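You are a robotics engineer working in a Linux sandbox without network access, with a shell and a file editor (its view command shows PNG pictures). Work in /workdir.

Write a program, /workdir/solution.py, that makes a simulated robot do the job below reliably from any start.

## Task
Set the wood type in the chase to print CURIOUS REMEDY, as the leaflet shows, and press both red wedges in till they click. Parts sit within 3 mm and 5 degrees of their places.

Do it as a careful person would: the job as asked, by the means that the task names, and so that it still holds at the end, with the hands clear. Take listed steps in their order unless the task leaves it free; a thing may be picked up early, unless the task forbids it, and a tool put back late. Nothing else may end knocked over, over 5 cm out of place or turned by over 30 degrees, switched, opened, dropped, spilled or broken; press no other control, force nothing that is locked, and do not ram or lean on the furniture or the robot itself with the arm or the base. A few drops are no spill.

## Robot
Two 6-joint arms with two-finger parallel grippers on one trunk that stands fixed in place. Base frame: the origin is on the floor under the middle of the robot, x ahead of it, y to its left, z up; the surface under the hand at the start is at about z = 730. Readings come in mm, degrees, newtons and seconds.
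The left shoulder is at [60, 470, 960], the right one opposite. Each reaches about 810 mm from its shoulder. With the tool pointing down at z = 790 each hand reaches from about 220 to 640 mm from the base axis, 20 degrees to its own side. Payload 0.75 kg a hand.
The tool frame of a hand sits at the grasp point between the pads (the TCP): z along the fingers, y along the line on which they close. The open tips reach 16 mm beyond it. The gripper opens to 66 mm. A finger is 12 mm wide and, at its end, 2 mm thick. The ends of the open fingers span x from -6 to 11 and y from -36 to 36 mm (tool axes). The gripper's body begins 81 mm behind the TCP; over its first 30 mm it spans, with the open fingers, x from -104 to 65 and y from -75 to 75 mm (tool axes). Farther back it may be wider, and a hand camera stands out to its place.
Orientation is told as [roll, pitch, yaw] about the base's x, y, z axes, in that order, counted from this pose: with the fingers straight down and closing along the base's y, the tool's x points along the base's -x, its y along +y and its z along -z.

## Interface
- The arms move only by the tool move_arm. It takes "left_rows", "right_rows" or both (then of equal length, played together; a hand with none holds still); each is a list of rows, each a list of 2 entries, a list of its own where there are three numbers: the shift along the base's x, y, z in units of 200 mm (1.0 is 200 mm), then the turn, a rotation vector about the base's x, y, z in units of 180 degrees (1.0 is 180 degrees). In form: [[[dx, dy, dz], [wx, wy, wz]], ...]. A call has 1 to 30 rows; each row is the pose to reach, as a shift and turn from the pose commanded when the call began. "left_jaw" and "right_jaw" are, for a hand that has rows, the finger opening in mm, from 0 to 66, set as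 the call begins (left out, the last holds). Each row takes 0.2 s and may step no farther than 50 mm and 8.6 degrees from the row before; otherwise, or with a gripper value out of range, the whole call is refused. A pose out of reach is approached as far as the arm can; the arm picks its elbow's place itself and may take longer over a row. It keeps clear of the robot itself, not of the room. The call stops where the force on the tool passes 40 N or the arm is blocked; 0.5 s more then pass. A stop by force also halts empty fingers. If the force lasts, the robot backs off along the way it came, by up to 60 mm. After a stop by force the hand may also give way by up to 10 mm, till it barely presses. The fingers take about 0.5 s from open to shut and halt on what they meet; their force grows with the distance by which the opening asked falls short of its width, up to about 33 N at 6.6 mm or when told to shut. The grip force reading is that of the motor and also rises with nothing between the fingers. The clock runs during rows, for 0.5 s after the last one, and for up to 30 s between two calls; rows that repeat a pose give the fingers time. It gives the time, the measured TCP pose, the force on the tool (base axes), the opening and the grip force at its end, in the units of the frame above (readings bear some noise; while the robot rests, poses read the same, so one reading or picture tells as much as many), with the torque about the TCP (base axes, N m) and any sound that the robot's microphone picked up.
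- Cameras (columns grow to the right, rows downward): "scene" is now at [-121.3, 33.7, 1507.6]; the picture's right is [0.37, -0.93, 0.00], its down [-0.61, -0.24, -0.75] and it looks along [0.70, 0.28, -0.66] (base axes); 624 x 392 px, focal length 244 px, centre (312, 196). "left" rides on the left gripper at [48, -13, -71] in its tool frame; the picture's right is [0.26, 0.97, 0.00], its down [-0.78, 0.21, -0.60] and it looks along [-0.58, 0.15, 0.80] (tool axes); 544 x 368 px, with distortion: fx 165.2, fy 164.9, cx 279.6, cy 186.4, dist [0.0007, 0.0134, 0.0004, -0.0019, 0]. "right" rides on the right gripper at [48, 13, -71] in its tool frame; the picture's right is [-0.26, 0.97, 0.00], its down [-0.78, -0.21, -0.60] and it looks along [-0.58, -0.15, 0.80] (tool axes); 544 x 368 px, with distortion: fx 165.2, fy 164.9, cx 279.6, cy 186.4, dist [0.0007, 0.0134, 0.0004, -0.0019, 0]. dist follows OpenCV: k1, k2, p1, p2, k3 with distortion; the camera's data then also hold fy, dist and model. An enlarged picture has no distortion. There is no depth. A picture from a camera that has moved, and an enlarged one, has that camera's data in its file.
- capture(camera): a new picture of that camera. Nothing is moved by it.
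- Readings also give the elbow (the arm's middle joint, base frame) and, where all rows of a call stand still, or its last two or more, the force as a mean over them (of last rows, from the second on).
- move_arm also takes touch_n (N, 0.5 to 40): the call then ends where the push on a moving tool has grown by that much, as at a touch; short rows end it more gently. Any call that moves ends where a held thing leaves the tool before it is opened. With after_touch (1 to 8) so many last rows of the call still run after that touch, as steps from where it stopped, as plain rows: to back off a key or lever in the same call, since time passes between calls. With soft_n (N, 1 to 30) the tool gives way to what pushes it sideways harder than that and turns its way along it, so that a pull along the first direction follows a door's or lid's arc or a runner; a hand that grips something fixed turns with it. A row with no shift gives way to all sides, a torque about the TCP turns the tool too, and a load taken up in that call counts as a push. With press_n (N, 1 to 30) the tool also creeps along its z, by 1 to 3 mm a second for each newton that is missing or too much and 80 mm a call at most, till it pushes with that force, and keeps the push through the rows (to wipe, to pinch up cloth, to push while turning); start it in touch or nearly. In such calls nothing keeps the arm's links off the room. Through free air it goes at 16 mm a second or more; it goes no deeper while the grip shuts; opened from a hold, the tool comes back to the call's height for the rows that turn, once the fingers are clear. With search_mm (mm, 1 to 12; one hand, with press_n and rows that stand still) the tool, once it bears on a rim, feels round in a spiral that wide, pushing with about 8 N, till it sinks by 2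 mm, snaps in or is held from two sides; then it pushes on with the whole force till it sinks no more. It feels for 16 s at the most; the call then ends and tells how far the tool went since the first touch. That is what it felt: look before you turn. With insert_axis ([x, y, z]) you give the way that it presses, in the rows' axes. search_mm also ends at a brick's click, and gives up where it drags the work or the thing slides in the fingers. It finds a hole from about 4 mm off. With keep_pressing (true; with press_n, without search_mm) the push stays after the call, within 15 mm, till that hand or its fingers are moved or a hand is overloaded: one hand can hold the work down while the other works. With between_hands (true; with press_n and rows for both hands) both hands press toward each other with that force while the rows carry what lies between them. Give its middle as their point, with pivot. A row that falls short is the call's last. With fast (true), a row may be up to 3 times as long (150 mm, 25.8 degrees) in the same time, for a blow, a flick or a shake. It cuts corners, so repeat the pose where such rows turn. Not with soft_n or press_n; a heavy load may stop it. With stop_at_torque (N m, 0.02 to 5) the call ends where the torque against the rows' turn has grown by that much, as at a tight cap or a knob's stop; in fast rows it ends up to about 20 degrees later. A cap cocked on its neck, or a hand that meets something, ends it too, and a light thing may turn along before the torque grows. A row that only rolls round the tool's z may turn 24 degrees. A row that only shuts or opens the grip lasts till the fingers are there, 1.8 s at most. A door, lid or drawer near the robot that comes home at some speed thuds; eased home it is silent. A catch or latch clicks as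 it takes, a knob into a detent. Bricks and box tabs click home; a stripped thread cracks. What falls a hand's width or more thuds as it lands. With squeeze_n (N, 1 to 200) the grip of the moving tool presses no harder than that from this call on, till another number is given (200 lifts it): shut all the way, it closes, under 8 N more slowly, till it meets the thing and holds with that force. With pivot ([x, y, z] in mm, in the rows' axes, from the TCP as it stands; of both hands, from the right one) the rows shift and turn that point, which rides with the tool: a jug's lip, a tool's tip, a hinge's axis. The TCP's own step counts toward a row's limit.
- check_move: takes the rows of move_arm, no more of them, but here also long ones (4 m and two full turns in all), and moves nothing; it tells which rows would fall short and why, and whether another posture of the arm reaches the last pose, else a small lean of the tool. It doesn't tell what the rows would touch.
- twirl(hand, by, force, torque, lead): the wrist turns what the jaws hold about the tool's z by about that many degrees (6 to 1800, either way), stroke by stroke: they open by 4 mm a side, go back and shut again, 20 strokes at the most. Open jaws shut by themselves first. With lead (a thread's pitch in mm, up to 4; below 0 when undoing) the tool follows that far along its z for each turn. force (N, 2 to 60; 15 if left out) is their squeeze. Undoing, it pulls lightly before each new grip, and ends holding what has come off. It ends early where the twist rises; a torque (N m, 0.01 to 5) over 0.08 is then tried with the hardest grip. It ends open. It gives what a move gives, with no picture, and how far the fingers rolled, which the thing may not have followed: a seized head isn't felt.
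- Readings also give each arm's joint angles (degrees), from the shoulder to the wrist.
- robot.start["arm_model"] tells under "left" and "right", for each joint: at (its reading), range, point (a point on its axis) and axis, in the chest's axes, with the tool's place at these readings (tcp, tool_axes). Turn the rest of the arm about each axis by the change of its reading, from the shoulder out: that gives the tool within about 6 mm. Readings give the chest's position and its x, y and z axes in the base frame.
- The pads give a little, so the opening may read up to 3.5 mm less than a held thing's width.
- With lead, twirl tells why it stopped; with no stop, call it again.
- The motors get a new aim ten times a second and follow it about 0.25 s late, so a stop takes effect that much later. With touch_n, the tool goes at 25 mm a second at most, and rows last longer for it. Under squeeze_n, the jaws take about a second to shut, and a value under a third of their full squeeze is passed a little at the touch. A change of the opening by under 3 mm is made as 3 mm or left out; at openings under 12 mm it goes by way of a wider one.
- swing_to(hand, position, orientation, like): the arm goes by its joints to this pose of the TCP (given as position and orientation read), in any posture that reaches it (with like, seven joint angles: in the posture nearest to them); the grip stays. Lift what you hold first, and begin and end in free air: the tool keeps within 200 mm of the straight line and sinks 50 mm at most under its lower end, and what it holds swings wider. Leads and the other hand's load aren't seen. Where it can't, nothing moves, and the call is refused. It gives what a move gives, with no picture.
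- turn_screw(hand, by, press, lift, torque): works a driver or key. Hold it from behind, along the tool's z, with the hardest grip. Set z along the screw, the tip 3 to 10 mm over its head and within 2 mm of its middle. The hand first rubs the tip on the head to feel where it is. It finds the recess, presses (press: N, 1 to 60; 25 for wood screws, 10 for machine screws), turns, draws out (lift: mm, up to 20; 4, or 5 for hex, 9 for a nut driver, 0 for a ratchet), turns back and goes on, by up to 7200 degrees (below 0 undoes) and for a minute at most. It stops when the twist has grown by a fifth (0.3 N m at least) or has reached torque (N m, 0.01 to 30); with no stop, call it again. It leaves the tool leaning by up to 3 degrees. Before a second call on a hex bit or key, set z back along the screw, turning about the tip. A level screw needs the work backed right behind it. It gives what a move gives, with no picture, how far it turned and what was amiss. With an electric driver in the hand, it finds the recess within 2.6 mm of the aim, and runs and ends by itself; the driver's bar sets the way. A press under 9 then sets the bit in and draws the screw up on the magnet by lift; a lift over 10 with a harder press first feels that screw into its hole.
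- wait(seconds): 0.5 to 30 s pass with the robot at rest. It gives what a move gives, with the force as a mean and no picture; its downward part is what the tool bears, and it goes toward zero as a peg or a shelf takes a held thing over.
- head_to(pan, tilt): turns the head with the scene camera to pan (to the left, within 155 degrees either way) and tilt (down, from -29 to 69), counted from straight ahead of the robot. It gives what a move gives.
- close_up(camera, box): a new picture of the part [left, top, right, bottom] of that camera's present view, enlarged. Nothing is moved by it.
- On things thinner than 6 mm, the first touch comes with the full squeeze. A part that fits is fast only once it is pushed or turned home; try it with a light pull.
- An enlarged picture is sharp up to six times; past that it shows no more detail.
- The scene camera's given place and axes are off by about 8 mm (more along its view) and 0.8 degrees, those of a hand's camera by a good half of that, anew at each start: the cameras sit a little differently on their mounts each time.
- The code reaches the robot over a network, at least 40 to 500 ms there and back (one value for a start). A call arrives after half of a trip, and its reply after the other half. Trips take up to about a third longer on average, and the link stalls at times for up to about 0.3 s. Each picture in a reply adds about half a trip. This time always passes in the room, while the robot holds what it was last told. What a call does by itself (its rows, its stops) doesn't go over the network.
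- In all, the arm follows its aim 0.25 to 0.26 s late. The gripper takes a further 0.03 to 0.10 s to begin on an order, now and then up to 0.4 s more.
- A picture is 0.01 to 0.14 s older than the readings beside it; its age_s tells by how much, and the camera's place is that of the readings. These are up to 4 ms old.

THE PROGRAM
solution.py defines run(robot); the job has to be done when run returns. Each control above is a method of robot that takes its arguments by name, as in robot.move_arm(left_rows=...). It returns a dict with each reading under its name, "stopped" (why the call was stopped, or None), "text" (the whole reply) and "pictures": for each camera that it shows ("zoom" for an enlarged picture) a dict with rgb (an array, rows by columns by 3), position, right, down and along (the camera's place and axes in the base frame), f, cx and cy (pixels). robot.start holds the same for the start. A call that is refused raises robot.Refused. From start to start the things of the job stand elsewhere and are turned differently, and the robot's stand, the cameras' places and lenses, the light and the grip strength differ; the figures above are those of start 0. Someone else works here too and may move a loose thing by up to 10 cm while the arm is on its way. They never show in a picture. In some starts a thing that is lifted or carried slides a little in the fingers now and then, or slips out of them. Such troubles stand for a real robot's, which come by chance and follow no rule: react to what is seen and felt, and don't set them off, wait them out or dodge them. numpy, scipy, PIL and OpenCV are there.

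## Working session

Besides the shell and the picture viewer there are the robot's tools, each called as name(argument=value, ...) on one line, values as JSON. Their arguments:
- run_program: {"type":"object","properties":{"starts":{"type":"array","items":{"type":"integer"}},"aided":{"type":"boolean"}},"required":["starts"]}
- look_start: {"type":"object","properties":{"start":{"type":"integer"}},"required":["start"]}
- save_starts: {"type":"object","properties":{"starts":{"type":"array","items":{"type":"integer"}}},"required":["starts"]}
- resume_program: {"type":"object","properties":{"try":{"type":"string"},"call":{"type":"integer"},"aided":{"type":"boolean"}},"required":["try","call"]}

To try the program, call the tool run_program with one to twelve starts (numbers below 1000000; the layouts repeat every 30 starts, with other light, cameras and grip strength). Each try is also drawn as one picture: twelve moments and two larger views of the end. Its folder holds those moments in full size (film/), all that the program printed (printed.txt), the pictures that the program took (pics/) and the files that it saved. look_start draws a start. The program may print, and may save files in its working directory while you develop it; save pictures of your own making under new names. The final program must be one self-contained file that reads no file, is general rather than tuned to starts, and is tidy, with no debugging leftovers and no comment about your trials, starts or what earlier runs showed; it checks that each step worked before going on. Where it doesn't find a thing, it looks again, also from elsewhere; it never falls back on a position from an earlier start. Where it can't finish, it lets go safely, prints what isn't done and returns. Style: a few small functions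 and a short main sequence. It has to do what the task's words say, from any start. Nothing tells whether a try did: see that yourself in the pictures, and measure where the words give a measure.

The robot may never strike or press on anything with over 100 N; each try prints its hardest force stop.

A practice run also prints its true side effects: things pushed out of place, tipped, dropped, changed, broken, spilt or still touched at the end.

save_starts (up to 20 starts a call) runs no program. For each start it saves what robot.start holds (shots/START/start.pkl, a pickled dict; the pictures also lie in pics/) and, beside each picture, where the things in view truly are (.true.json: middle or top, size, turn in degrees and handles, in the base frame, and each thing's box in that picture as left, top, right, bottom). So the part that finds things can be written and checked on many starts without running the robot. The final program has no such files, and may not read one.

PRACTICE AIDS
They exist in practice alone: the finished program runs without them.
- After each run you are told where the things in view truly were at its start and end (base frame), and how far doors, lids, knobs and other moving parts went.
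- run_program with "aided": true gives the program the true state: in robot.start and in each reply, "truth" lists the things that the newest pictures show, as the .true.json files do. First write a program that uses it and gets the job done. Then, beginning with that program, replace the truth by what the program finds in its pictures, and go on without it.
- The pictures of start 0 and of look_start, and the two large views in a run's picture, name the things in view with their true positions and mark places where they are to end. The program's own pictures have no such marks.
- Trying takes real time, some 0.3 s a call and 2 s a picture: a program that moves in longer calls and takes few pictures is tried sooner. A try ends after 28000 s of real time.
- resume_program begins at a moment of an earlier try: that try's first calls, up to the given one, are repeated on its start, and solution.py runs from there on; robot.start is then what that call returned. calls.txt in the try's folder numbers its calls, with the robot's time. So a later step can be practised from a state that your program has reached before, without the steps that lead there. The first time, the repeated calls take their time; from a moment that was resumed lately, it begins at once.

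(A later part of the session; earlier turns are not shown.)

```bash
cd /workdir && cat src/30_arm.py src/40_bench.py
```

```text
# ---------------------------------------------------------------- the arms

DOWN = turn(y=180)  # the tool with its fingers straight down
TIP = shift(4.7, 0, 15.8)  # the point between the ends of the fingers, from the TCP
SPAN = 605.9  # from shoulder to wrist with the elbow straight
HAND = 215.6  # from wrist to finger ends
STIFFNESS = np.array([1.5, 3.0, 3.0, 0.3, 0.5, 0.2])  # of the joints, N m a degree
Stop = namedtuple("Stop", "T pace force", defaults=(25, (0, 0, 0)))  # pace is in mm a row
NEAR = [80, 0, 480, 270]  # the part of a hand's picture that shows the work


def finger(gap, side, body=False):
    """Corners of a finger's end or, generously, of its body; the origin is between the ends."""
    sections = ([(-26, 17, 5, 25, -53), (-35, 22, 6, 30, -68)] if body else
                [(-5, 5, -0.1, 1.6, 0), (-23.4, 14.8, 4.9, 24.7, -51.6)])
    return np.vstack([box((x0, x1), side * (gap / 2 + np.array([y0, y1])), (z,))
                      for x0, x1, y0, y1, z in sections])


class Arm:
    """One arm: its model, the errors of that model, and moves that allow for its soft joints."""

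    def __init__(self, robot, side):
        self.robot, self.side = robot, side
        start, used = robot.start, [0, 1, 3, 4, 5, 6]
        model = start["arm_model"][side]
        chest = pose(start["chest position"], np.transpose(start["chest axes"]))
        self.points = apply(chest, model["point"])[used]
        axes = np.array(model["axis"])[used] @ chest[:3, :3].T
        self.axes = axes / norm(axes, axis=1, keepdims=True)
        self.limits = (np.array(model["range"])[used] + (0.5, -0.5)).T
        self.q = self.zero = np.array(model["at"])[used]
        axes = Rotation.from_matrix(np.transpose(model["tool_axes"])).as_matrix()
        self.rest = chest @ pose(model["tcp"], axes)
        self.aim = self.held = self.grip = None
        self.parked = self.clicked = False
        self.read(start)
        self.told_mount = inv(self.forward(self.q)[0]) @ view_of(start["pictures"][side]).T
        self.mount = inv(TIP) @ self.told_mount
        # Errors of the arm's foot (a nudge), of its joints (degrees) and of its hand (a nudge).
        self.errors = np.zeros(18)
        self.covariance = np.diag(np.repeat([15, 2, 2, 2, 1.5, 1], 3) ** 2.0)

    def forward(self, q):
        """The TCP's pose as read at joint angles q, and its nudge for a degree of each joint."""
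        T, axes, points = np.eye(4), [], []
        spins = Rotation.from_rotvec(self.axes * (q - self.zero)[:, None], degrees=True)
        for axis, point, spin in zip(self.axes, self.points, spins.as_matrix()):
            axes.append(T[:3, :3] @ axis)
            points.append(apply(T, point))
            T = T @ pose(point - spin @ point, spin)
        T = T @ self.rest
        return T, np.radians(np.c_[np.cross(axes, T[:3, 3] - points), 100 * np.array(axes)].T)

    def inverse(self, T, q):
        """The joint angles near q at which the TCP reads T, or None."""
        for _ in range(60):
            now, slopes = self.forward(q)
            error = between(now, T)
            if norm(error) < 0.002:
                return np.r_[q[:5], (q[5] + 180) % 360 - 180]
            step = np.linalg.solve(slopes.T @ slopes + 0.001 * np.eye(6), slopes.T @ error)
            q = q + step / max(1, abs(step).max() / 25)
            q[2] = max(q[2], 15)
        return None

    def frames(self, errors):
        shoulder = pose(self.points[1])
        return nudge(shoulder, errors[:6]) @ inv(shoulder), TIP @ nudge(np.eye(4), errors[12:])

    def tips(self, q, errors=None):
        """Where the finger ends truly are at joint readings q."""
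        errors = self.errors if errors is None else errors
        foot, hand = self.frames(errors)
        return foot @ self.forward(q + errors[6:12])[0] @ hand

    def solve(self, T):
        """The joint readings that put the finger ends at T, or None."""
        foot, hand = self.frames(self.errors)
        T = inv(foot) @ T @ inv(hand)
        bearings = [np.arctan2(*(p - self.points[0])[1::-1]) for p in (T[:3, 3], self.points[4])]
        waist = self.zero[0] + self.axes[0, 2] * np.degrees(bearings[0] - bearings[1])
        seed = np.array([waist, 30, 80, 0, 70, 0])
        spin = Rotation.from_matrix(self.forward(seed)[0][:3, :3].T @ T[:3, :3]).as_quat()
        seed[5] = np.degrees(2 * np.arctan2(spin[2], spin[3])) * self.axes[5] @ self.rest[:3, 2]
        q = self.inverse(T, seed)
        if q is None:
            return None
        q = q - self.errors[6:12]
        within = (q > self.limits[0]).all() and (q < self.limits[1]).all()
        return q if within and q[2] > 24 and q[4] > 12 else None

    @property
    def T(self):
        return self.tips(self.q)

    def read(self, reply):
        angles = Rotation.from_euler("xyz", reply[f"{self.side}_orientation"], degrees=True)
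        told = pose(reply[f"{self.side}_position"], angles.as_matrix()) @ DOWN
        joints = np.delete(reply[f"{self.side}_joint angles"], 2)
        q = self.inverse(told, joints)
        self.q, self.gap = joints if q is None else q, reply[f"{self.side}_finger_gap"]
        self.clicked |= "snap" in reply["text"] or "click" in reply["text"]

    def anchor(self):
        """Rises and swings to a pose of its own choice, so that the robot's aim is known."""
        rows = [[[0, 0, z / 200], [0, 0, 0]] for z in (5, 12, 22, 34, 45)]
        self.read(self.robot.move_arm(**{f"{self.side}_rows": rows}))
        T = shift(z=10) @ self.forward(self.q)[0]
        angles = Rotation.from_matrix((T @ DOWN)[:3, :3]).as_euler("xyz", degrees=True)
        reply = self.robot.swing_to(hand=self.side, position=T[:3, 3].tolist(),
                                    orientation=angles.tolist())
        self.read(reply)
        if reply["stopped"]:
            raise Mishap(f"the {self.side} arm is not free: {reply['stopped']}")
        self.aim = self.inverse(T, self.q)

    def lead(self, q, way, force):
        """How far the aim must lie beyond q against weight, friction and a force on the tool."""
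        T, slopes = self.forward(q)
        sag = norm((T[:3, 3] - self.points[1])[:2]) / 420
        friction = np.array([0.17, 0.3 + 0.47 * sag, 0.22, 0.14, 0.18, 0.14])
        wrench = np.r_[force, np.cross(T[:3, :3] @ TIP[:3, 3], force) / 100]
        torques = np.degrees(wrench @ slopes) / 1000
        return friction * way - (0, sag, 0.33, 0, 0, 0) + torques / STIFFNESS

    def send(self, aims, jaw=None):
        """Plays these joint aims, with more between them where a step is too long for a row."""
        rows = [self.aim]
        for aim in np.clip(aims, *self.limits):
            step = between(self.forward(rows[-1])[0], self.forward(aim)[0])
            count = int(max(norm(step[:3]) / 45, norm(step[3:]) / 13.5)) + 1
            rows += list(np.linspace(rows[-1], aim, count + 1)[1:])
        for first in range(1, len(rows), 22):
            start, part = self.forward(self.aim)[0], rows[first:first + 22]
            steps = [between(start, self.forward(aim)[0]) for aim in part]
            order = {f"{self.side}_rows": [[(step[:3] / 200).tolist(),
                                            (step[3:] / 100 / np.pi).tolist()] for step in steps]}
            if jaw is not None:
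                order[f"{self.side}_jaw"] = float(np.clip(jaw, 0, 66))
            reply = self.robot.move_arm(**order)
            self.read(reply)
            self.aim, self.parked = part[-1], False
            if reply["stopped"]:
                self.aim = None
                raise Mishap(f"the {self.side} arm was stopped: {reply['stopped']}")

    def move(self, *stops, jaw=None, pause=0):
        """Sets the jaws, waits some rows, and takes the finger ends through the stops."""
        if self.aim is None:
            self.anchor()
        aims, start, pushing = [self.aim] * pause, self.q, np.zeros(3)
        for T, pace, force in stops:
            goal, here, last = self.solve(T), self.tips(start), start
            if goal is None:
                raise Mishap(f"the {self.side} arm cannot reach {T[:3, 3].round()}")
            count = int(max(norm(between(here, T)[:3]) / pace, abs(goal - start).max() / 5)) + 2
            for share in np.sin(np.linspace(0, np.pi / 2, count + 1)[1:]) ** 2:
                q = start + share * (goal - start)
                dip = max(0, min(T[2, 3], here[2, 3]) - self.tips(q)[2, 3])
                q[1] += dip / self.forward(q)[1][2, 1]
                way = np.clip((q - last) * count ** 2 / 0.3, -1, 1)
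                aims.append(q + self.lead(q, way, pushing + share * (force - pushing)))
                last = q
            start, pushing = goal, np.array(force)
        self.send(aims, jaw)

    def settle(self, T, within):
        """Corrects the pose in free air till it is within so many mm of T along x, y and z."""
        goal, bias = self.solve(T), 0
        for attempt in range(4):
            if (abs(between(self.T, T)[:3]) < np.multiply(within, 1 + 0.2 * attempt)).all():
                break
            bias = np.clip(bias + 0.3 * (goal - self.q), -0.5, 0.5)
            way = np.clip((goal - self.q) / 0.12, -1, 1)
            self.send([goal + bias + self.lead(goal, way, (0, 0, 0))])

    def snap(self, part):
        """An enlarged picture from the hand, with the fingers marked as in the way."""
        view = view_of(self.robot.close_up(camera=self.side, box=part)["pictures"]["zoom"])
        q = self.inverse(view.T @ inv(self.told_mount), self.q)
        self.q = self.q if q is None else q
        view.T = self.T @ self.mount
        for side, body in itertools.product((-1, 1), (False, True)):
            view.cover(view.hidden, apply(self.T, finger(self.gap, side, body)), 3)
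        return view

    def find_fingers(self):
        """Measures where the camera sits from the outline of the open fingers."""
        for spin in (20, -40, 60, -20):
            view = self.snap([170, 100, 390, 249])
            dark = 0.33 * np.percentile(view.image, 75)
            view.image = (BLACK + 2 * np.maximum(view.image - dark, 0)).astype(np.float32)
            view.hidden[:], view.T, view.slack = 0, self.mount, slack(8, 8, 10, 0.5, 0.5, 0.5)
            fingers = Shape([(finger(self.gap, side), BLACK) for side in (-1, 1)])
            if fit(view, [Thing("fingers", np.eye(4), FIXED, fingers)], (), 40, 0.85) > 0.75:
                self.mount = view.T
                return
            self.move(Stop(self.T @ turn(z=spin)))
        raise Mishap(f"the {self.side} hand's camera does not show its fingers")

    def play(self):
        """The slack of the held part: it can slide between the pads, but hardly across them."""
        T = self.T
        spread = block_diag(T[:3, :3], T[:3, :3])
        spread[:3, 3:] = np.cross(T[:3, :3].T, self.held.T[:3, 3] - T[:3, 3]).T / 100
        return spread @ slack(2.5, 0.6, 2.5, 1.5, 5, 1.5) @ spread.T

    def camera_slopes(self):
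        here = self.T @ self.mount
        return np.transpose([between(here, self.tips(self.q, self.errors + step) @ self.mount)
                             for step in 0.01 * np.eye(18)]) / 0.01

    def learn(self, view):
        """Corrects the arm's model by a fitted view, as a Kalman filter does."""
        gain = self.covariance @ self.camera_slopes().T @ inv(view.slack)
        for _ in range(3):
            self.errors = self.errors + gain @ between(self.T @ self.mount, view.T)
        self.covariance -= gain @ (view.slack - view.fitted) @ gain.T
        self.covariance += np.diag(np.repeat([0.25, 0.03, 0.04, 0.08, 0.1, 0.05], 3) ** 2)


# ---------------------------------------------------------------- keeping track of the parts

ZONE = np.array([530.0, 0, TABLE + 10])  # the middle of the strip that the hands can reach
SEATED = (3, 6, 3.5)  # how far a part's corners may seem to lie from their places


class Bench:
    """The robot and what it knows: the chase, the parts set in it and the loose ones."""

    def __init__(self, robot):
        self.robot = robot
        self.arms = [Arm(robot, "left"), Arm(robot, "right")]
        self.chase = self.head = self.outline = None
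        self.loose, self.set = [], []
        self.started = False  # once parts have been handled, one may lie on its side

    @property
    def level(self):
        return self.chase.T[2, 3]

    @property
    def things(self):
        return [self.chase, *self.set, *self.loose]

    def besides(self, thing):
        return [other for other in self.things if other is not thing]

    def missing(self):
        names = ["bar", *ROWS[1], *ROWS[-1], "wedge", "wedge"]
        for thing in self.set + self.loose:
            names.remove(thing.name)
        return names

    def park(self, arm):
        """Takes a hand up and aside, clear of the work and of the head's view."""
        home = shift(290, 580 * np.sign(arm.points[1, 1]), 1000) @ DOWN
        if not arm.parked:
            rise = [Stop(shift(z=800 - arm.T[2, 3]) @ arm.T)] if arm.T[2, 3] < 790 else []
            arm.move(*rise, Stop(home, 40))
        arm.parked = True

    def clear_for(self, arm):
        self.park(next(other for other in self.arms if other is not arm))

    def head_view(self, place, zoom=5):
        """An enlarged picture of that place from the head."""
        size = np.array(self.head.hidden.shape[::-1])
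        middle = np.clip(self.head.project(place), size / zoom / 2, size - size / zoom / 2)
        part = np.r_[middle - size / zoom / 2, middle + size / zoom / 2].round().astype(int)
        view = view_of(self.robot.close_up(camera="scene", box=part.tolist())["pictures"]["zoom"])
        view.T = self.head.T
        return view

    def find_chase(self):
        """Finds the chase, which from then on fixes the head's pose and the board's level."""
        for pan in (0, 30, -30):
            self.robot.head_to(pan=pan, tilt=45)
            self.head = view_of(self.robot.capture(camera="scene")["pictures"]["scene"])
            rough = best_guess(self.head, "chase", ZONE, 450)[1][:3, 3]
            view = self.head_view(rough)
            chase = Thing("chase", best_guess(view, "chase", rough, 15)[1],
                          slack(5, 5, 4, 0.01, 0.01, 5))
            view.slack = slack(8, 8, 8, 1.4, 1.4, 1.4)
            if fit(view, [chase], (), 20, 0.85) > 0.55:
                self.chase, self.head.T, chase.slack = chase, view.T, FIXED
                return
        raise Mishap("the chase was not found")

    def view_on(self, views, place, span):
        """One of the views that shows all within span of the place, else a new one."""
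        for view in views:
            if view.frames(place, span):
                return view
        views.append(self.head_view(place))
        return views[-1]

    def add_strays(self, views, rests):
        """Adds the missing parts that the views show, the surest first. Tells if there were any."""
        spots, found, count = [], [], len(self.loose)
        for view in views:
            spots += warm_spots(view, self.set + self.loose, self.level + 12)
        spots.sort(key=lambda spot: -spot[1])
        for k, (place, span) in enumerate(spots):
            if not any(norm(place - other) + span < wide + 6 for other, wide in spots[:k]):
                place, names = np.r_[place[:2], self.level], set(self.missing())
                view = self.view_on(views, place, min(span + 10, 60))
                found += candidates(view, names - {"bar"}, rests, place, span - 10, self.things)
                if span > 70:
                    found += candidates(view, names & {"bar"}, [0], place, 50, self.things)
        for score, thing in sorted(found, key=lambda pair: -pair[0]):
            apart = all(norm(thing.middle - other.middle) > 12 for other in self.set + self.loose)
            if score > SURE and apart and thing.name in self.missing():
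                self.loose.append(thing)
        return len(self.loose) > count

    def gone(self, things, views):
        """Those of the things that the head does not see where they are thought to be."""
        for thing in list(things):
            trial = Thing(thing.name, thing.T, ROUGH)
            view = self.view_on(views, thing.T[:3, 3], thing.shape.radius)
            if rate(view, trial, self.besides(thing), 3) < SURE or not trial.is_at(thing.T, SEATED):
                yield thing

    def survey(self):
        """Checks with the head camera that the loose parts are in place, and finds the others."""
        for arm in self.arms:
            self.park(arm)
        views = [self.head_view(ZONE + (0, y, 0)) for y in range(-480, 481, 240)]
        for thing in self.gone(self.loose, views):
            self.loose.remove(thing)
        for rows in ((), (-180, 220)):
            if self.missing():
                views += [self.head_view(ZONE + (x, y, 0))
                          for x in rows for y in range(-480, 721, 300)]
            while self.missing() and self.add_strays(views, range(4 if self.started else 1)):
                pass
        if not self.started:
            corners = np.vstack([apply(thing.T, thing.shape.corners) for thing in self.things])
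            self.outline, self.started = ConvexHull(corners[:, :2]).equations, True

    def search(self, name):
        """Looks over the board with the hands' cameras for a part that the head does not find."""
        for arm in self.arms:
            for y in (-50, 150, 350, 500):
                if name in self.missing():
                    with suppress(Mishap):
                        place = ZONE + (-30, y * np.sign(arm.points[1, 1]), 130)
                        arm.move(Stop(pose(place) @ turn(y=-25) @ DOWN, 35))
                        self.add_strays([self.look(arm)], range(4))
            self.park(arm)

    def look(self, arm):
        """Takes a picture from the hand, and corrects by it the arm and the standing parts."""
        view, slopes = arm.snap(NEAR), arm.camera_slopes()
        view.slack = slopes @ arm.covariance @ slopes.T
        held = [arm.held] if arm.held else []
        standing = {thing: thing.T for thing in self.besides(arm.held)}
        for thing in held:
            thing.T = arm.T @ inv(arm.grip)
        if held and len(visible_edges(view, list(standing), held)[0]) < 80:
            view.slack = FIXED
            return view
        share = fit(view, list(standing), held, tries=16)
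        for thing, T in standing.items():
            if share < 0.35 or thing.shown < 25 or thing.agrees < 0.45:
                thing.T = T
            elif thing is not self.chase:
                thing.slack = KNOWN
        if share < 0.35:
            raise Mishap(f"the {arm.side} hand's picture does not fit")
        arm.learn(view)
        view.T, view.slack = arm.T @ arm.mount, FIXED
        return view

    def calibrate(self, arm):
        """Looks at the parts near the arm from a safe height, to learn most of its errors."""
        for thing in sorted(self.loose, key=lambda thing: norm(thing.middle - arm.points[1]))[:3]:
            x, y, _ = thing.middle - arm.points[1]
            above = pose(thing.middle + (0, 0, 75)) @ turn(z=np.degrees(np.arctan2(y, x)))
            with suppress(Mishap):
                arm.move(Stop(above @ turn(y=-10) @ DOWN, 35))
                self.look(arm)
                break
        self.park(arm)

    def measure(self, view, thing, spread):
        """Fits one part in a hand's view, more widely if need be. Tells whether it was found."""
        best, wide = Thing(thing.name, thing.T, spread), Thing(thing.name, thing.T, 9 * spread)
        if fit(view, [best], self.besides(thing), tries=8) < 0.6:
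            if fit(view, [wide], self.besides(thing), tries=20) > best.agrees + 0.15:
                best = wide
        thing.agrees = best.agrees
        if best.agrees > 0.3:
            thing.T = best.T
        return best.agrees > 0.3
```

```bash
cd /workdir && cat src/50_plan.py
```

```text
# ---------------------------------------------------------------- choosing grips and routes

DEPTH = 5.5  # how far the finger ends reach below a part's top
HOVER = 45.0  # how far parts are lifted
Leg = namedtuple("Leg", "cost thing arm grip width opening goal last")


class Grips:
    """Ways to hold a part: poses of the finger ends in its frame, with their widths and costs."""

    def __init__(self, name, rests=(0,)):
        shape, rows, bar = SHAPES[name], {}, name == "bar"
        for rest, yaw, along, lean, roll in itertools.product(
                rests, (90, -90) if bar else (90, -90, 0, 180), (45, 95) if bar else (0,),
                range(-25, 51, 5), range(-15 if bar else -20, 16 if bar else 21, 5)):
            size = abs(shape.rests[rest][:3, :3]) @ shape.size
            width = size[0] if abs(yaw) == 90 else size[1]
            opening = round(width) + (16 if roll == 0 else 12)
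            depth = DEPTH + width / 2 * np.tan(np.radians(abs(roll))) + max(0, abs(lean) - 25) / 8
            T = (shift(0, -along * np.sign(yaw), size[2] - depth - 3 * bar)
                 @ turn(z=yaw) @ turn(x=roll) @ turn(y=-lean) @ DOWN)
            shell = hand_shell(opening)
            T[2, 3] += max(0, 0.2 - apply(T, shell)[:, 2].min())
            plain = abs(yaw) == 90 and along < 50
            cost = (lean / 25) ** 2 + (roll / 8) ** 2 + (not plain) + 0.3 * (lean < 0)
            if T[2, 3] < size[2] - 4:
                T = inv(shape.rests[rest]) @ T
                rows[rest, yaw, along, lean, roll] = (
                    T, width, opening, apply(T, shell), cost,
                    plain and rest == roll == 0 and -20 <= lean <= 30)
        keys = [key for key in rows if (*key[:4], 0) in rows]
        (self.poses, self.widths, self.openings, self.shells, self.costs,
         self.for_setting) = map(np.array, zip(*[rows[key] for key in keys]))
        # Once it is lifted, the pads square a part up: then it is held without the roll.
        self.squared = [keys.index((*key[:4], 0)) for key in keys]


@cache
def hand_shell(gap):
    """Points on the outside of the open fingers and on the underside of the hand."""
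    ends = np.array([finger(gap, side).reshape(2, 4, 3) for side in (-1, 1)])
    fingers = [(1 - s) * ends[:, 0] + s * ends[:, 1] for s in (0, 0.15, 0.3, 0.5, 1)]
    return np.vstack([np.reshape(fingers, (-1, 3)), box((-22, 22), range(-75, 76, 30), (-94,)),
                      box((45, 62), (-25, 0, 25), (-87,)),
                      box((-109, -85, -60), (-30, 0, 30), (-92,))])


def bumps(points, height, level):
    """For each set of points, whether any is under the board or too close over a thing."""
    tops = height(points)
    return (points[..., 2] < tops + 2 * (tops > level + 1)).any(-1)


def grip_costs(bench, grips, T, height=None):
    """For each arm and grip, how awkward it is with the part at T; infinite if it cannot be."""
    tools, costs = T @ grips.poses, []
    for arm in bench.arms:
        foot, _ = arm.frames(arm.errors)
        wrists = tools[:, :3, 3] - HAND * tools[:, :3, 2] - apply(foot, arm.points[1])
        bend = np.degrees(np.arccos(np.minimum(norm(wrists, axis=1) / SPAN, 1)))
        rise = bend + np.degrees(np.arcsin(wrists[:, 2] / norm(wrists, axis=1))) + arm.errors[7]
        spare = np.minimum(bend - 9, rise - 10.5)
        costs.append(np.where(spare > 0, np.maximum(0, 8 - spare) ** 2 / 16, np.inf))
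    costs = np.array(costs)
    if height:
        usable = np.flatnonzero(np.isfinite(costs).any(0))
        costs[:, usable[bumps(apply(T, grips.shells[usable]), height, bench.level)]] = np.inf
    return costs


def free_spots(bench, thing, rest, height):
    """Poses among the parts, on the bare board, at which this part can be put down that way."""
    outline = footprint(thing.shape, rest, 8)
    for x, y in itertools.product(range(300, 700, 20), range(-400, 600, 25)):
        for yaw in range(0, 360, 45) if (bench.outline @ (x, y, 1)).max() < -5 else ():
            T = shift(x, y, bench.level) @ turn(z=yaw)
            if height(apply(T, outline)).max() < bench.level + 1:
                yield T @ thing.shape.rests[rest]


def route(bench, thing, seat):
    """The next leg of a part's best way to its seat. Other legs turn it over or pass it on."""
    rests = (0, 1, 3) if thing.rest == 3 else {0, thing.rest}
    grips, height = Grips(thing.name, rests), relief_map(bench.besides(thing), bench.level, 4)
    seats = [seat, seat @ turn(z=180)] if thing.name in SYMMETRIC else [seat]
    start = grip_costs(bench, grips, thing.T, height) + grips.costs
    finish = [np.where(grips.for_setting, grip_costs(bench, grips, T), np.inf) for T in seats]
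    goals, costs = seats, np.array(finish)
    if (start + costs).min() > 5:
        spots = [T for rest in rests for T in free_spots(bench, thing, rest, height)]
        there = np.array([grip_costs(bench, grips, T, height) for T in spots])
        there = there.reshape(-1, *start.shape)
        for _ in range(1 + len(rests)):
            onward = 3 + (there + grips.costs + costs.min(0)).min((1, 2))
            goals = seats + spots
            costs = np.r_[finish, there[..., grips.squared] + onward[:, None, None]]
    ways = np.array([between(thing.T, goal) for goal in goals])
    toil = norm(ways[:, :3], axis=1) / 300 + abs(ways[:, 5]) * (thing.shape.size[1] / 1500) ** 2
    total = start + costs + toil[:, None, None]
    for index in np.argsort(total, axis=None)[:300]:
        g, a, k = np.unravel_index(index, total.shape)
        ends = [shift(z=z) @ T for z in (0, HOVER)
                for T in (thing.T @ grips.poses[k], goals[g] @ grips.poses[grips.squared[k]])]
        if total[g, a, k] < np.inf and all(bench.arms[a].solve(T) is not None for T in ends):
            return Leg(total[g, a, k], thing, bench.arms[a], grips.poses[k], grips.widths[k],
                       grips.openings[k], goals[g], g < len(seats))
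    return None


def spots_at_hand(bench, arm):
    """As long as the arm holds a part: free spots where it can put it down, the nearest first."""
    if arm.held is None:
        return
    thing, height = arm.held, relief_map(bench.besides(arm.held), bench.level, 4)
    thing.T = here = arm.T @ inv(arm.grip)
    spots = free_spots(bench, thing, thing.rest, height)
    for T in sorted(spots, key=lambda T: norm(between(here, T))):
        if arm.held is None or arm.gap < 8:
            return
        hand = apply(shift(z=3) @ T @ arm.grip, hand_shell(round(arm.gap) + 13))
        if not bumps(hand, height, bench.level) and all(
                arm.solve(shift(z=z) @ T @ arm.grip) is not None for z in (-1, HOVER)):
            yield T
```

```bash
cd /workdir && cat src/60_job.py src/90_dev.py; cat dev/drop_test.py; cat dev/lib.py; cat build.sh
```

```text
# ---------------------------------------------------------------- handling the parts


def note(*words):
    pass


def approach(bench, leg):
    """Takes the open hand over the part and looks. Tells whether it is right above it."""
    arm, thing = leg.arm, leg.thing
    bench.clear_for(arm)
    arm.move(Stop(shift(z=HOVER) @ thing.T @ leg.grip, 35), jaw=leg.opening)
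    bench.look(arm)
    note("find", thing.name, int(thing.shown), thing.agrees)
    if thing.agrees < 0.45:
        raise Mishap(f"the {thing.name} is not where it was")
    return norm(between(arm.T, shift(z=HOVER) @ thing.T @ leg.grip)[:3]) < 7


def pick(leg):
    """Grips the part and lifts it."""
    arm, thing = leg.arm, leg.thing
    grasp = thing.T @ leg.grip
    arm.move(Stop(shift(z=14) @ grasp, 12), Stop(grasp, 4))
    note("down", between(grasp, arm.T))
    if between(grasp, arm.T)[2] > 5:
        raise Mishap(f"the fingers did not get down beside the {thing.name}")
    arm.settle(grasp, (3, 3, 1.5))
    grip = inv(thing.T) @ arm.T
    across = np.round(grip[:3, 1])
    spin = 100 * np.cross(grip[:3, 1], across)
    arm.held, arm.grip = thing, nudge(grip, np.r_[-across * (across @ grip[:3, 3]), spin])
    arm.move(Stop(shift(z=HOVER) @ arm.T, 10), jaw=0, pause=4)
    note("lifted", arm.gap, between(leg.grip, arm.grip))
    if not -5 < arm.gap - leg.width < 6:
        raise Mishap(f"the fingers do not hold the {thing.name}")


def carry(arm, *stops):
    """Takes the held part through the stops."""
    arm.move(*[stop._replace(T=stop.T @ arm.grip) for stop in stops])
    if arm.gap < 8:
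        raise Mishap(f"the {arm.held.name} has slipped out of the fingers")


def check_grip(bench, arm):
    """Measures how the held part sits between the fingers; the bar's ends show best from afar."""
    view, thing = bench.look(arm), arm.held
    thing.T = arm.T @ inv(arm.grip)
    if thing.name == "bar":
        bench.measure(bench.head_view(thing.middle), thing, arm.play())
    elif not bench.measure(view, thing, arm.play()):
        raise Mishap(f"the {thing.name} sits askew in the fingers")
    note("grip", between(arm.grip, inv(thing.T) @ arm.T), thing.agrees)
    arm.grip = inv(thing.T) @ arm.T


def offset(arm, goal):
    """The nudge from the goal to the held part."""
    return between(goal, arm.T @ inv(arm.grip))


def let_go(arm):
    arm.held.T, arm.held = arm.T @ inv(arm.grip), None
    arm.move(Stop(shift(z=10) @ arm.T, 4), Stop(shift(z=HOVER) @ arm.T, 14),
             jaw=arm.gap + 13, pause=3)


def lower(arm, goal):
    """Lowers the held part till it stands at the goal, and lets go."""
    thing = arm.held
    carry(arm, Stop(shift(z=10) @ goal, 12), Stop(shift(z=-1) @ goal, 3, (0, 0, -1.5)))
    note("put", offset(arm, goal))
    if offset(arm, goal)[2] > 8:
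        carry(arm, Stop(shift(z=HOVER) @ goal))
        raise Mishap(f"something lies where the {thing.name} was to be put")
    let_go(arm)
    thing.T, thing.slack = pose((*thing.T[:2, 3], goal[2, 3]), goal[:3, :3]), VAGUE


def put_down(bench, leg):
    """Puts the held part on the board, for the other hand or for another grip."""
    carry(leg.arm, Stop(shift(z=HOVER) @ leg.goal))
    bench.look(leg.arm)
    lower(leg.arm, leg.goal)
    bench.look(leg.arm)
    note("stands", between(leg.goal, leg.thing.T), leg.thing.agrees)
    leg.thing.slack = ROUGH


def way_in(leg, seat, side, attempt):
    """Stops that rest a part on the rim, one edge low, and slide it till it drops into its seat.

    Further stops wiggle it along its row. Each attempt starts from a slightly different place.
    """
    flip = inv(seat) @ leg.goal

    def stop(x, y, z, pace, force=(0, 0, 0), spin=(0, 0, 0)):
        T = seat @ shift(side * x, y, z) @ turn(spin[0], -side * spin[1], spin[2]) @ flip
        return Stop(T, pace, seat[:3, :3] @ np.multiply(force, (side, 1, 1)))

    if leg.thing.name == "bar":
        end = np.sign(leg.grip[1, 3] * flip[1, 1])
        y, tilt = end * (-2.5, -0.5, -4.5, 1.5)[attempt], (0.5 * end, 11, 0)
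        return [stop(4.5, y, 39, 25, spin=tilt), stop(4.5, y, 20, 6, spin=tilt),
                stop(4.5, y, 7.5, 3, (0, 0, -3), tilt),
                stop(4.5, y + 4 * end, 7, 1.5, (0, 4 * end, -3), tilt),
                stop(-1, end, 6, 1.2, (-4, 1.5 * end, -4), tilt),
                stop(-1, 0, -1, 2, (-4, 0, -4))], []
    y, tilt = (1.5 if leg.thing.name == "wedge" else 6) + (0, 2, -1, 4)[attempt], (0, 3, 0)
    return ([stop(5, y, 39, 25, spin=tilt), stop(5, y, 28, 8, spin=tilt),
             stop(5, y, 8, 4, (0, 0, -1), tilt), stop(-1.5, y, 6, 1.5, (-2, 0, -2), tilt),
             stop(0, y, -1, 2.5, (0, 0, -3)), stop(0, -1, -1, 2, (0, -2, -1))],
            [stop(0, -1, -1, 2, (0, -5, -3), (0, 0, yaw)) for yaw in (-2, 2, -1, 1, 0)])


def insert(bench, leg, seat, side):
    """Sets the held part in the chase, and lets go once it is felt to be down."""
    arm, name = leg.arm, leg.thing.name
    for attempt in range(4):
        (hover, near, *inward), wiggles = way_in(leg, seat, side, attempt)
        carry(arm, hover)
        check_grip(bench, arm)
        carry(arm, near)
        if name in ("bar", "wedge"):
            arm.settle(near.T @ arm.grip, (2, 1, 3))
        note("near", offset(arm, leg.goal))
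        carry(arm, *inward)
        note("home", offset(arm, leg.goal))
        x, y, z, _, _, yaw = offset(arm, leg.goal)
        if z < (9 if name == "wedge" else 3) and (name != "bar" or max(abs(x), abs(yaw)) < 3):
            if name in SORTS and y > 1.5:
                carry(arm, *wiggles)
                note("wiggled", offset(arm, leg.goal))
            return let_go(arm)
        arm.move(Stop(shift(z=25) @ arm.T, 6))
    raise Mishap(f"the {name} does not go down into the chase")


def check_seat(bench, leg):
    """Looks where the part has come to lie."""
    thing = leg.thing
    thing.T, thing.slack = leg.goal, KNOWN
    seen = bench.measure(bench.look(leg.arm), thing, slack(1.5, 2, 2, 3, 3, 3))
    note("left", between(leg.goal, thing.T), thing.agrees, seen)
    if not seen:
        raise Mishap(f"the {thing.name} does not show in its place")
    thing.slack = TOSSED


def press(bench, wedge, seat):
    """Presses on the wedge with shut fingers, harder and harder. Tells whether it has clicked."""
    grips = Grips("wedge")
    costs = grip_costs(bench, grips, wedge.T) + np.where(grips.for_setting, grips.costs, np.inf)
    a, k = np.unravel_index(costs.argmin(), costs.shape)
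    arm, axes = bench.arms[a], (wedge.T @ grips.poses[k])[:3, :3]
    top, home = [pose(apply(T, (0, 0, wedge.shape.size[2])), axes) for T in (wedge.T, seat)]
    if not arm.clicked:
        bench.clear_for(arm)
        arm.move(Stop(shift(z=HOVER) @ top, 35), jaw=0)
        bench.look(arm)
        arm.move(Stop(shift(z=7) @ top, 10))
        arm.settle(shift(z=7) @ top, (3, 1.2, 3))
        for force in (8, 14, 20, 26):
            if not arm.clicked:
                arm.move(Stop(home, 3, (0, 0, -force)))
                note("press", force, between(home, arm.T), arm.clicked)
        arm.move(Stop(shift(z=HOVER) @ top, 10))
    return arm.clicked


def free_hands(bench):
    """Puts down any part that is still held, on a free spot nearby, and parks the hands."""
    for arm in bench.arms:
        for spot in itertools.islice(spots_at_hand(bench, arm), 0, 80, 10):
            with suppress(Mishap):
                carry(arm, Stop(shift(z=HOVER) @ spot))
                lower(arm, spot)
        arm.held = None
        bench.park(arm)


def seats():
    """Each part in the leaflet's order, with its seat in the chase and the side of its row."""
    yield "bar", shift(z=FLOOR), 1
    for side, names in ROWS.items():
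        edge = -INNER_Y
        for name in names:
            width = SORTS[name][0]
            yield name, shift(side * ROW_X, edge + width / 2, FLOOR), side
            edge += width
    for side in ROWS:
        yield "wedge", shift(side * ROW_X, INNER_Y - 8.5, FLOOR), side


def advance(bench, name, seat, side):
    """Takes a part of that name one leg on its way. Tells whether one is in the seat by then."""
    if name in bench.missing():
        bench.search(name)
    parts = [thing for thing in bench.loose if thing.name == name]
    for thing in parts:
        if (thing.is_at(seat, SEATED) if name != "wedge" else
                thing.is_at(seat, (4, 6, 10)) and press(bench, thing, seat)):
            thing.T = min(seat, seat @ turn(z=180), key=lambda T: norm(between(T, thing.T)))
            thing.slack = KNOWN
            bench.loose.remove(thing)
            bench.set.append(thing)
            return True
    legs = [leg for leg in (route(bench, thing, seat) for thing in parts) if leg]
    if not legs:
        raise Mishap(f"no {name} was found within reach")
    leg = min(legs, key=lambda leg: leg.cost)
    note("LEG", name, leg.arm.side, leg.cost, leg.thing.T[:3, 3], "->", leg.goal[:3, 3], (leg.thing.T @ leg.grip)[:3, 2])
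    if approach(bench, leg):
        pick(leg)
        if leg.last:
            insert(bench, leg, seat, side)
            check_seat(bench, leg)
        else:
            put_down(bench, leg)
    return False


def set_part(bench, name, seat, side):
    """Brings a part of that name to its seat, and starts afresh after each mishap."""
    troubles, afresh = [], False
    for arm in bench.arms:
        arm.clicked = False
    for _ in range(20):
        try:
            if afresh:
                free_hands(bench)
                bench.survey()
                note("missing", bench.missing())
            afresh = False
            if advance(bench, name, seat, side):
                return
        except (Mishap, bench.robot.Refused) as mishap:
            note("MISHAP", mishap)
            troubles, afresh = troubles + [str(mishap)], True
            if troubles.count(troubles[-1]) > 4:
                break
    raise Mishap(troubles[-1] if afresh else f"the {name} does not stay in its place")


def run(robot):
    bench = Bench(robot)
    try:
        for arm in bench.arms:
            bench.park(arm)
            arm.find_fingers()
        bench.find_chase()
        bench.survey()
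        note("missing", bench.missing())
        for arm in reversed(bench.arms):
            bench.calibrate(arm)
            note("calibrated", arm.errors)
        for name, seat, side in seats():
            set_part(bench, name, bench.chase.T @ seat, side)
        free_hands(bench)
        astray = [thing.name for thing in bench.gone(bench.set[1:], [])]  # the rows hide the bar
        if astray:
            raise Mishap(f"these do not show in their places: {', '.join(astray)}")
        print("Both rows are set and both wedges have clicked.")
    except (Mishap, robot.Refused) as mishap:
        note("END", mishap)
        unset = [thing.name for thing in bench.loose] + bench.missing()
        print(f"Not finished: {mishap}. Not set: {', '.join(unset) or 'nothing'}.")
        with suppress(Mishap, robot.Refused):
            free_hands(bench)




# ================================================================ development only
import pickle, time, traceback, sys
np.set_printoptions(precision=1, suppress=True, linewidth=200)
LOG, NOTES, BENCH = [], [], []
class Logged:
    def __init__(s, robot): s.robot = robot; s.start = robot.start; s.Refused = robot.Refused; LOG.append(('start', {}, robot.start))
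    def __getattr__(s, name):
        def f(**kw):
            r = getattr(s.robot, name)(**kw); LOG.append((name, kw, r)); return r
        return f
def note(*words):
    NOTES.append('%4d ' % (len(LOG) - 1) + ' '.join('%.2f' % w if isinstance(w, float) else str(w) for w in words))
_look, _init, _run = Bench.look, Bench.__init__, run
STATES = []
def _snap(b, tag):
    STATES.append((len(LOG) - 1, tag, [(t.name, t.T, t.shown, t.agrees, t in b.set) for t in b.things if t], [(a.q, a.errors, a.mount, a.gap, a.T) for a in b.arms]))
def look(self, arm, *a, **k):
    try: return _look(self, arm, *a, **k)
    finally: _snap(self, arm.side)
SENDS = []
_send = Arm.send
def send(self, aims, jaw=None):
    q0, a0 = self.q, self.aim
    try: return _send(self, aims, jaw)
    finally: SENDS.append((len(LOG) - 1, self.side, sys._getframe(1).f_code.co_name, q0, a0, np.array(aims), self.q, 0, self.T, self.held and self.held.name, sys._getframe(1).f_locals.get('force')))
Arm.send = send
def init(self, robot): _init(self, robot); BENCH.append(self)
Bench.look, Bench.__init__ = look, init
def run(robot):
    t0 = time.process_time()
    try: _run(Logged(robot))
    except Exception:
        NOTES.append(traceback.format_exc()); print('CRASH', traceback.format_exc()[-300:])
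    _snap(BENCH[0], 'end')
    NOTES.append('cpu %.0f' % (time.process_time() - t0))
    open('notes.txt', 'w').write('\n'.join(NOTES) + '\n')
    pickle.dump((LOG, STATES), open('log.pkl', 'wb')); pickle.dump(SENDS, open('sends.pkl', 'wb'))

# ================================================================ practice test: drop parts on purpose
_seats, _insert, DROPPED = seats, insert, set()
def seats():
    S = list(_seats())
    return [S[i] for i in (0, 1, 2, 5, 16)]
def insert(bench, leg, seat, side):
    arm, name = leg.arm, leg.thing.name
    if name not in DROPPED and name != 'bar':
        DROPPED.add(name)
        rng = np.random.default_rng(int(1000 * abs(arm.q.sum())))
        for _ in range(30):
            T = shift(*rng.uniform(-25, 25, 2), 12) @ arm.T @ turn(y=rng.choice([-1, 1]) * rng.uniform(35, 60))
            if arm.solve(T) is not None and apply(T, hand_shell(50))[:, 2].min() > bench.level + 40:
                arm.move(Stop(T)); arm.move(Stop(T), jaw=62, pause=3); arm.held = None
                raise Mishap('dropped on purpose')
    return _insert(bench, leg, seat, side)
_survey = Bench.survey
def survey(self):
    _survey(self); note('survey', [(t.name, int(t.rest), t.middle.round().tolist(), round(float(t.agrees), 2)) for t in self.loose if t.name in DROPPED and t.name not in [s.name for s in self.set]])
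    _snap(self, 'head')
Bench.survey = survey
_set_part = set_part
def set_part(bench, name, seat, side):
    try: _set_part(bench, name, seat, side)
    except Mishap as m: note('GAVE UP', m); print('GAVE UP', m); free_hands(bench)
import sys,glob,pickle,time
sys.path.insert(0,'/workdir/dev')
for _f in sorted(glob.glob('/workdir/src/[0-8]*.py')): exec(compile(open(_f).read(),_f,'exec'))
from mont import mont
np.set_printoptions(precision=2,suppress=True,linewidth=170)
def draw(view,things,scale=1,reach=2):
    owner,own,px,n,a,b=visible_edges(view,things)
    im=view.image.clip(0,255).astype('u1')[:,:,::-1].copy(); im[view.hidden>0]//=2; im[view.hidden>0,0]+=50
    im=cv2.resize(im,None,fx=scale,fy=scale,interpolation=cv2.INTER_CUBIC)
    if len(px)==0: return im
    pl,sc=find_edges(view,px,n,a,b,reach); k=np.arange(len(px)),(sc/(1+pl**2)).argmax(1); off,ok=pl[k],sc[k]>0
    for u,o,e in zip(px,ok,abs(off)):
        cv2.circle(im,tuple(np.round(((u+.5)*scale-.5)*16).astype(int)),10,(0,255,0) if o and e<.7 else (0,255,255) if o else (0,0,255),-1,cv2.LINE_AA,4)
    return im
def pic_of(e): return list(e[2]['pictures'].values())[0]
def yaw_of(T): return np.degrees(np.arctan2(T[1,0],T[0,0]))
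class Replay:
    class Refused(Exception): pass
    def __init__(s,run):
        s.LOG,s.STATES=pickle.load(open(run+'/log.pkl','rb')); s.start=s.LOG[0][2]; s.i=0
    def __getattr__(s,name):
        def f(**kw):
            s.i+=1
            if s.i>=len(s.LOG) or s.LOG[s.i][0]!=name: raise EOFError((s.i,name))
            return s.LOG[s.i][2]
        return f
def last_run(): return sorted(glob.glob('/workdir/runs/*'))[-1]
def load(run):
    LOG,STATES=pickle.load(open(run+'/log.pkl','rb')); return LOG,{s[0]:s for s in STATES if s[1]!='end'}
def state_view(LOG,S,i):
    v=view_of(pic_of(LOG[i])); _,side,things,arms=S[i]; q,err,mount,gap,T=arms[side=='right']; v.T=T@mount; v.tips=T; v.gap=gap
    for s,body in itertools.product((-1,1),(False,True)): v.cover(v.hidden,apply(T,finger(gap,s,body)),3)
    return v,[Thing(n,T) for n,T,*_ in things]
def crop(im,u,h):
    u=np.array(u).astype(int).clip(h,np.array(im.shape[1::-1])-h); return im[u[1]-h:u[1]+h,u[0]-h:u[0]+h]
def bench_at(run,i):
    rb=Replay(run); b=Bench(rb); st=[s for s in rb.STATES if s[0]<=i]; _,_,things,arms=st[-1]
    b.chase=Thing('chase',things[0][1],FIXED); b.set=[Thing(n,T) for n,T,_,_,s in things[1:] if s]; b.loose=[Thing(n,T) for n,T,_,_,s in things[1:] if not s]
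    for a,x in zip(b.arms,arms): a.q,a.errors,a.mount,a.gap=x[:4]
    c=np.vstack([apply(T,SHAPES[n].corners) for n,T,*_ in st[0][2]]); b.outline=ConvexHull(c[:,:2]).equations
    return rb,b
class FakeHead:
    """Serves head close-ups from a mosaic of the logged ones that follow call i."""
    def __init__(s,LOG,i):
        s.full=[pic_of(e) for e in LOG if e[0]=='capture'][0]; s.n=0
        s.big=cv2.resize(s.full['rgb'],None,fx=5,fy=5,interpolation=cv2.INTER_CUBIC)
        while not(LOG[i][0]=='close_up' and LOG[i][1]['camera']=='scene'): i+=1
        while i<len(LOG) and LOG[i][0]=='close_up':
            p=pic_of(LOG[i]); k=5*s.full['f']/p['f']
            M=np.array([[k,0,5*s.full['cx']-.5-k*(p['cx']-.5)],[0,k,5*s.full['cy']-.5-k*(p['cy']-.5)]])
            cv2.warpAffine(p['rgb'],M,s.big.shape[1::-1],s.big,cv2.INTER_CUBIC,cv2.BORDER_TRANSPARENT); i+=1
    def close_up(s,camera,box):
        s.n+=1; l,t,r,b=[5*x for x in box]; p=dict(s.full); p.pop('dist',None)
        p.update(rgb=s.big[t:b,l:r].copy(),f=5*p['f'],cx=5*p['cx']-l,cy=5*p['cy']-t); return {'pictures':{'zoom':p}}
def with_head(b,rb,i):
    chase=b.chase; rb.i=[k for k,e in enumerate(rb.LOG) if e[0]=='head_to'][0]-1; b.robot=rb; b.find_chase()
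    b.robot=FakeHead(rb.LOG,i or rb.i+1)
    for a in b.arms: a.parked=True
#!/bin/sh
cd /workdir && if [ "$1" = final ]; then cat src/[0-8]*.py > solution.py; else cat src/[0-9]*.py > solution.py; fi && python3 -m py_compile solution.py && rm -rf __pycache__
```

```bash
cd /workdir && ls runs | tail -20; ls runs/024_* | head -30; for r in runs/024_*42*; do echo == $r; cut -c1-170 $r/notes.txt; done
```

```text
022_start7
022_start8
023_start32
023_start33
023_start34
023_start35
023_start36
023_start37
023_start38
023_start39
023_start40
023_start41
023_start42
023_start43
024_start12
024_start34
024_start36
024_start41
024_start42
024_start43
runs/024_start12:
calls.txt
film
film.png
log.pkl
notes.txt
pics
printed.txt
sends.pkl
solution.py

runs/024_start34:
calls.txt
film
film.png
log.pkl
notes.txt
pics
printed.txt
sends.pkl
solution.py

runs/024_start36:
calls.txt
film
film.png
log.pkl
notes.txt
pics
printed.txt
== runs/024_start42
  18 survey []
  18 missing []
  23 calibrated [ 2.8 18.  -3.9 -0.3 -0.1 -0.1 -0.2  0.2 -0.9  0.6 -0.7  1.9 -0.1  0.1  0.1  0.2  0.   0.3]
  26 calibrated [ 5.8 10.5 -0.3  0.7  0.1  0.3 -0.5  0.2 -0.3 -1.6  0.  -0.9 -0.1  0.1  0.  -0.1  0.1  0.1]
  26 LEG bar left 1.91 [631.4 216.5 740.5] -> [501.5 211.  746.4] [ 0.  -0.3 -0.9]
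  29 find bar 220 0.88
  29 LEG bar left 2.27 [631.1 216.5 740.5] -> [501.5 211.  746.4] [ 0.  -0.4 -0.9]
  31 find bar 235 0.98
  32 down [-0.3  1.1  0.4  0.3 -0.4 -0.1]
  33 lifted 18.70 [ 0.   1.1  0.4  0.3 -0.  -0. ]
  36 grip [-0.8 -0.1  0.4 -6.2  3.6 -3.3] 0.67
  38 near [  5.   -2.2  20.3   0.6 -19.3  -0.1]
  39 home [-7.8  0.7  1.4  0.6 -0.1 -4.3]
  43 grip [-0.1 -0.9  0.  -4.6  0.7  0.4] 0.68
  45 near [  2.9   0.7  18.7   1.  -18.4   0.1]
  46 home [-7.6  0.6  0.2  0.7 -0.2 -4.4]
  50 grip [-0.  -0.9  0.7 -4.2  0.8  0.4] 0.63
  51 near [  5.4  -4.   19.9   1.3 -19.5   0.2]
  52 home [-11.4  -2.1   0.    0.5  -0.9  -6.6]
  56 grip [-0.1 -0.2 -0.2 -4.9  0.6  0.5] 0.62
  57 near [  4.2   1.8  19.7   1.2 -19.4  -0.3]
  58 home [-7.2  1.5 -0.5  0.8 -1.1 -4.4]
  59 MISHAP the bar does not go down into the chase
  61 put [-1.1  1.1 -2.   0.8 -0.2 -0.6]
  72 survey []
  72 missing []
  72 LEG bar left 0.43 [595.5 225.2 740.5] -> [501.5 211.  746.4] [ 0.  0. -1.]
  75 find bar 267 1.00
  76 down [-1.5  0.6 -1.7  0.4  0.5 -0.5]
  78 lifted 18.70 [ 0.   0.1 -1.7 -0.   0.   0. ]
  81 grip [ 0.1  0.5  0.2  0.2 -0.3 -0.2] 0.44
  82 near [  4.4  -2.1  19.7   0.9 -19.2  -0.1]
  83 home [-0.5  1.1 -0.  -0.2  0.3  0.4]
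  85 left [-0.4  0.3  0.6  0.5 -0.6  0. ] 0.90 True
  85 LEG star left 1.08 [613.3 387.1 740.5] -> [529.9 117.1 746.4] [-0.  -0.1 -1. ]
  87 find star 79 0.94
  88 down [-1.1 -0.4 -0.5  0.2  0.   0.1]
  89 lifted 34.90 [ 0.   0.5 -0.5 -0.2 -0.   0. ]
  91 MISHAP dropped on purpose
  98 survey [('star', 1, [603.0, 407.0, 750.0], 0.68)]
  98 missing []
  98 LEG star left 9.59 [602.8 417.2 750.5] -> [600.  400.  740.5] [ 0.   0.6 -0.8]
 101 find star 51 0.67
 102 down [-2.   0.  -2.1 -0.   0.5  0.3]
 104 lifted 34.90 [ 0.  -1.   0.5 -0.2 -0.  -0. ]
 108 put [-0.5 -1.1  0.6 -0.3  0.   0.2]
 110 stands [-0.5 -1.1  0.   0.   0.   0. ] 0.27
 110 LEG star left 1.10 [599.5 398.9 740.5] -> [529.9 117.1 746.4] [-0.1 -0.1 -1. ]
 114 find star 81 0.68
 115 down [-1.2  0.4 -0.5  0.   0.2 -0.2]
 116 lifted 34.90 [ 0.   0.6 -0.5  0.1 -0.  -0. ]
 118 grip [-0.   0.3 -1.8  0.5  0.3 -0.4] 0.42
 119 near [ 4.7  6.7 28.2  0.8 -5.  -0.2]
 120 home [ 1.3 -0.3  2.  -0.5  0.5  0.6]
 122 left [ 0.4 -0.1  1.7 -0.3 -0.   0.2] 0.49 True
 122 LEG C left 2.25 [534.7  35.8 740.5] -> [529.9 140.1 746.4] [ 0.  -0.5 -0.9]
 124 find C 133 0.90
 125 down [-1.   1.3 -1.   0.6  0.2 -0.3]
 126 lifted 34.90 [ 0.   1.3 -1.   0.6  0.  -0. ]
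 128 MISHAP dropped on purpose
 135 survey [('C', 0, [535.0, 36.0, 751.0], 0.9)]
 135 missing []
 135 LEG C left 2.20 [534.7  36.  740.5] -> [529.9 140.1 746.4] [ 0.  -0.5 -0.9]
 138 find C 134 0.05
 138 MISHAP the C is not where it was
 145 survey [('C', 0, [535.0, 36.0, 751.0], 0.05)]
 145 missing []
 145 LEG C left 2.20 [534.7  36.  740.5] -> [529.9 140.1 746.4] [ 0.  -0.5 -0.9]
 148 find C 133 0.05
 148 MISHAP the C is not where it was
 155 survey [('C', 0, [535.0, 36.0, 751.0], 0.05)]
 155 missing []
 155 LEG C left 2.19 [534.7  36.  740.5] -> [529.9 140.1 746.4] [ 0.  -0.5 -0.9]
 158 find C 133 0.05
 158 MISHAP the C is not where it was
 165 survey [('C', 0, [535.0, 36.0, 751.0], 0.05)]
 165 missing []
 165 LEG C left 2.18 [534.7  36.  740.5] -> [529.9 140.1 746.4] [ 0.  -0.5 -0.9]
 168 find C 133 0.05
 168 MISHAP the C is not where it was
 175 survey [('C', 0, [535.0, 36.0, 751.0], 0.05)]
 175 missing []
 175 LEG C left 2.19 [534.7  36.  740.5] -> [529.9 140.1 746.4] [ 0.  -0.5 -0.9]
 178 find C 133 0.05
 178 MISHAP the C is not where it was
 178 GAVE UP the C is not where it was
 180 LEG I left 0.85 [612.6 452.  740.5] -> [529.9 212.1 746.4] [-0.  0. -1.]
 183 find I 90 0.88
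 184 down [-0.6 -0.3  0.2  0.   0.   0.3]
 185 lifted 34.90 [ 0.   0.4  0.2 -0.  -0.   0. ]
 187 MISHAP dropped on purpose
 193 survey [('C', 0, [535.0, 36.0, 751.0], 0.0), ('I', 1, [606.0, 444.0, 747.0], 0.6)]
 193 missing []
 193 LEG I left 7.05 [606.4 434.2 747.5] -> [600.  425.  740.5] [ 0.  -0.6 -0.8]
 196 find I 51 0.71
 197 down [-1.5  0.2 -1.1 -0.2  0.4 -0.2]
 198 lifted 34.90 [ 0.  -1.1  0.3  0.2 -0.   0. ]
 202 put [-0.9  1.  -0.1 -0.1 -0.1  0.3]
 204 stands [-0.2  1.7  0.  -0.   0.   0.4] 0.73
 204 LEG I left 0.76 [599.8 426.7 740.5] -> [529.9 212.1 746.4] [-0. -0. -1.]
 206 find I 92 0.90
 207 down [ 0.3  0.3  0.7 -0.1  0.1 -0.1]
 208 lifted 34.90 [ 0.  -0.5  0.7  0.2  0.  -0. ]
 210 grip [ 0.   0.1  0.4  0.3 -0.   0. ] 0.85
 211 near [ 4.4  5.4 28.3  0.1 -5.4  0. ]
 212 home [-1.4 -3.7  0.2 -0.8  0.2  0.9]
 214 left [-0.4 -2.3  0.6  0.2 -0.5  1.1] 0.74 True
 214 LEG wedge left 0.75 [617.9 514.8 740.5] -> [529.9 306.3 746.4] [ 0.  0. -1.]
 216 find wedge 48 1.00
 217 down [-2.6 -0.5 -1.3 -0.   1.1 -0.1]
 218 lifted 34.20 [ 0.  -0.5 -1.3 -0.   0.  -0. ]
 220 MISHAP dropped on purpose
 227 survey [('C', 0, [535.0, 36.0, 751.0], 0.0), ('wedge', 0, [658.0, -93.0, 751.0], 0.0), ('wedge', 3, [603.0, 536.0, 751.0], 0.9)]
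 227 missing []
 227 LEG wedge left 14.18 [602.8 535.8 761.2] -> [600.  509.5 748.5] [ 0.   0.8 -0.6]
 230 find wedge 77 0.77
 231 down [-0.9 -0.3 -0.8 -0.3  0.2  0.4]
 232 lifted 34.20 [ 0.   0.3  0.8 -0.3 -0.  -0. ]
 235 put [-0.7  0.8 -0.7  0.5  0.1 -0.2]
 237 stands [-0.2  1.2  0.  -0.  -0.  -1. ] 0.75
 237 LEG wedge left 7.05 [599.8 510.7 748.5] -> [600.  500.  740.5] [ 0.   0.6 -0.8]
 240 find wedge 51 0.75
 241 down [-1.1 -0.7 -0.5 -0.6 -0.1 -0.1]
 242 lifted 34.20 [ 0.  -0.5  0.8 -0.6 -0.   0. ]
 246 put [-2.  -0.5 -1.4  0.4  0.7 -0. ]
 248 stands [-2.3  0.4 -0.   0.   0.  -0.3] 0.77
 248 LEG wedge left 0.69 [597.7 500.4 740.5] -> [529.9 306.3 746.4] [-0.  0. -1.]
 252 find wedge 50 0.74
 253 down [-0.6 -0.1 -0.1  0.2  0.1  0.1]
 254 lifted 34.20 [ 0.   0.3 -0.1  0.2 -0.   0. ]
 256 grip [-0.   0.4 -0.6  0.8  0.   0.2] 1.00
 257 near [ 4.3  0.8 28.2 -0.4 -5.3 -0.1]
 258 home [-0.1 -1.   1.4 -0.5 -0.   0.8]
 260 left [ 0.1  0.1  1.   0.4 -0.2  2.7] 0.86 True
 264 press 8 [-1.7  0.6  0.1  0.3  0.2 -0.2] True
 269 END these do not show in their places: star
cpu 178
```

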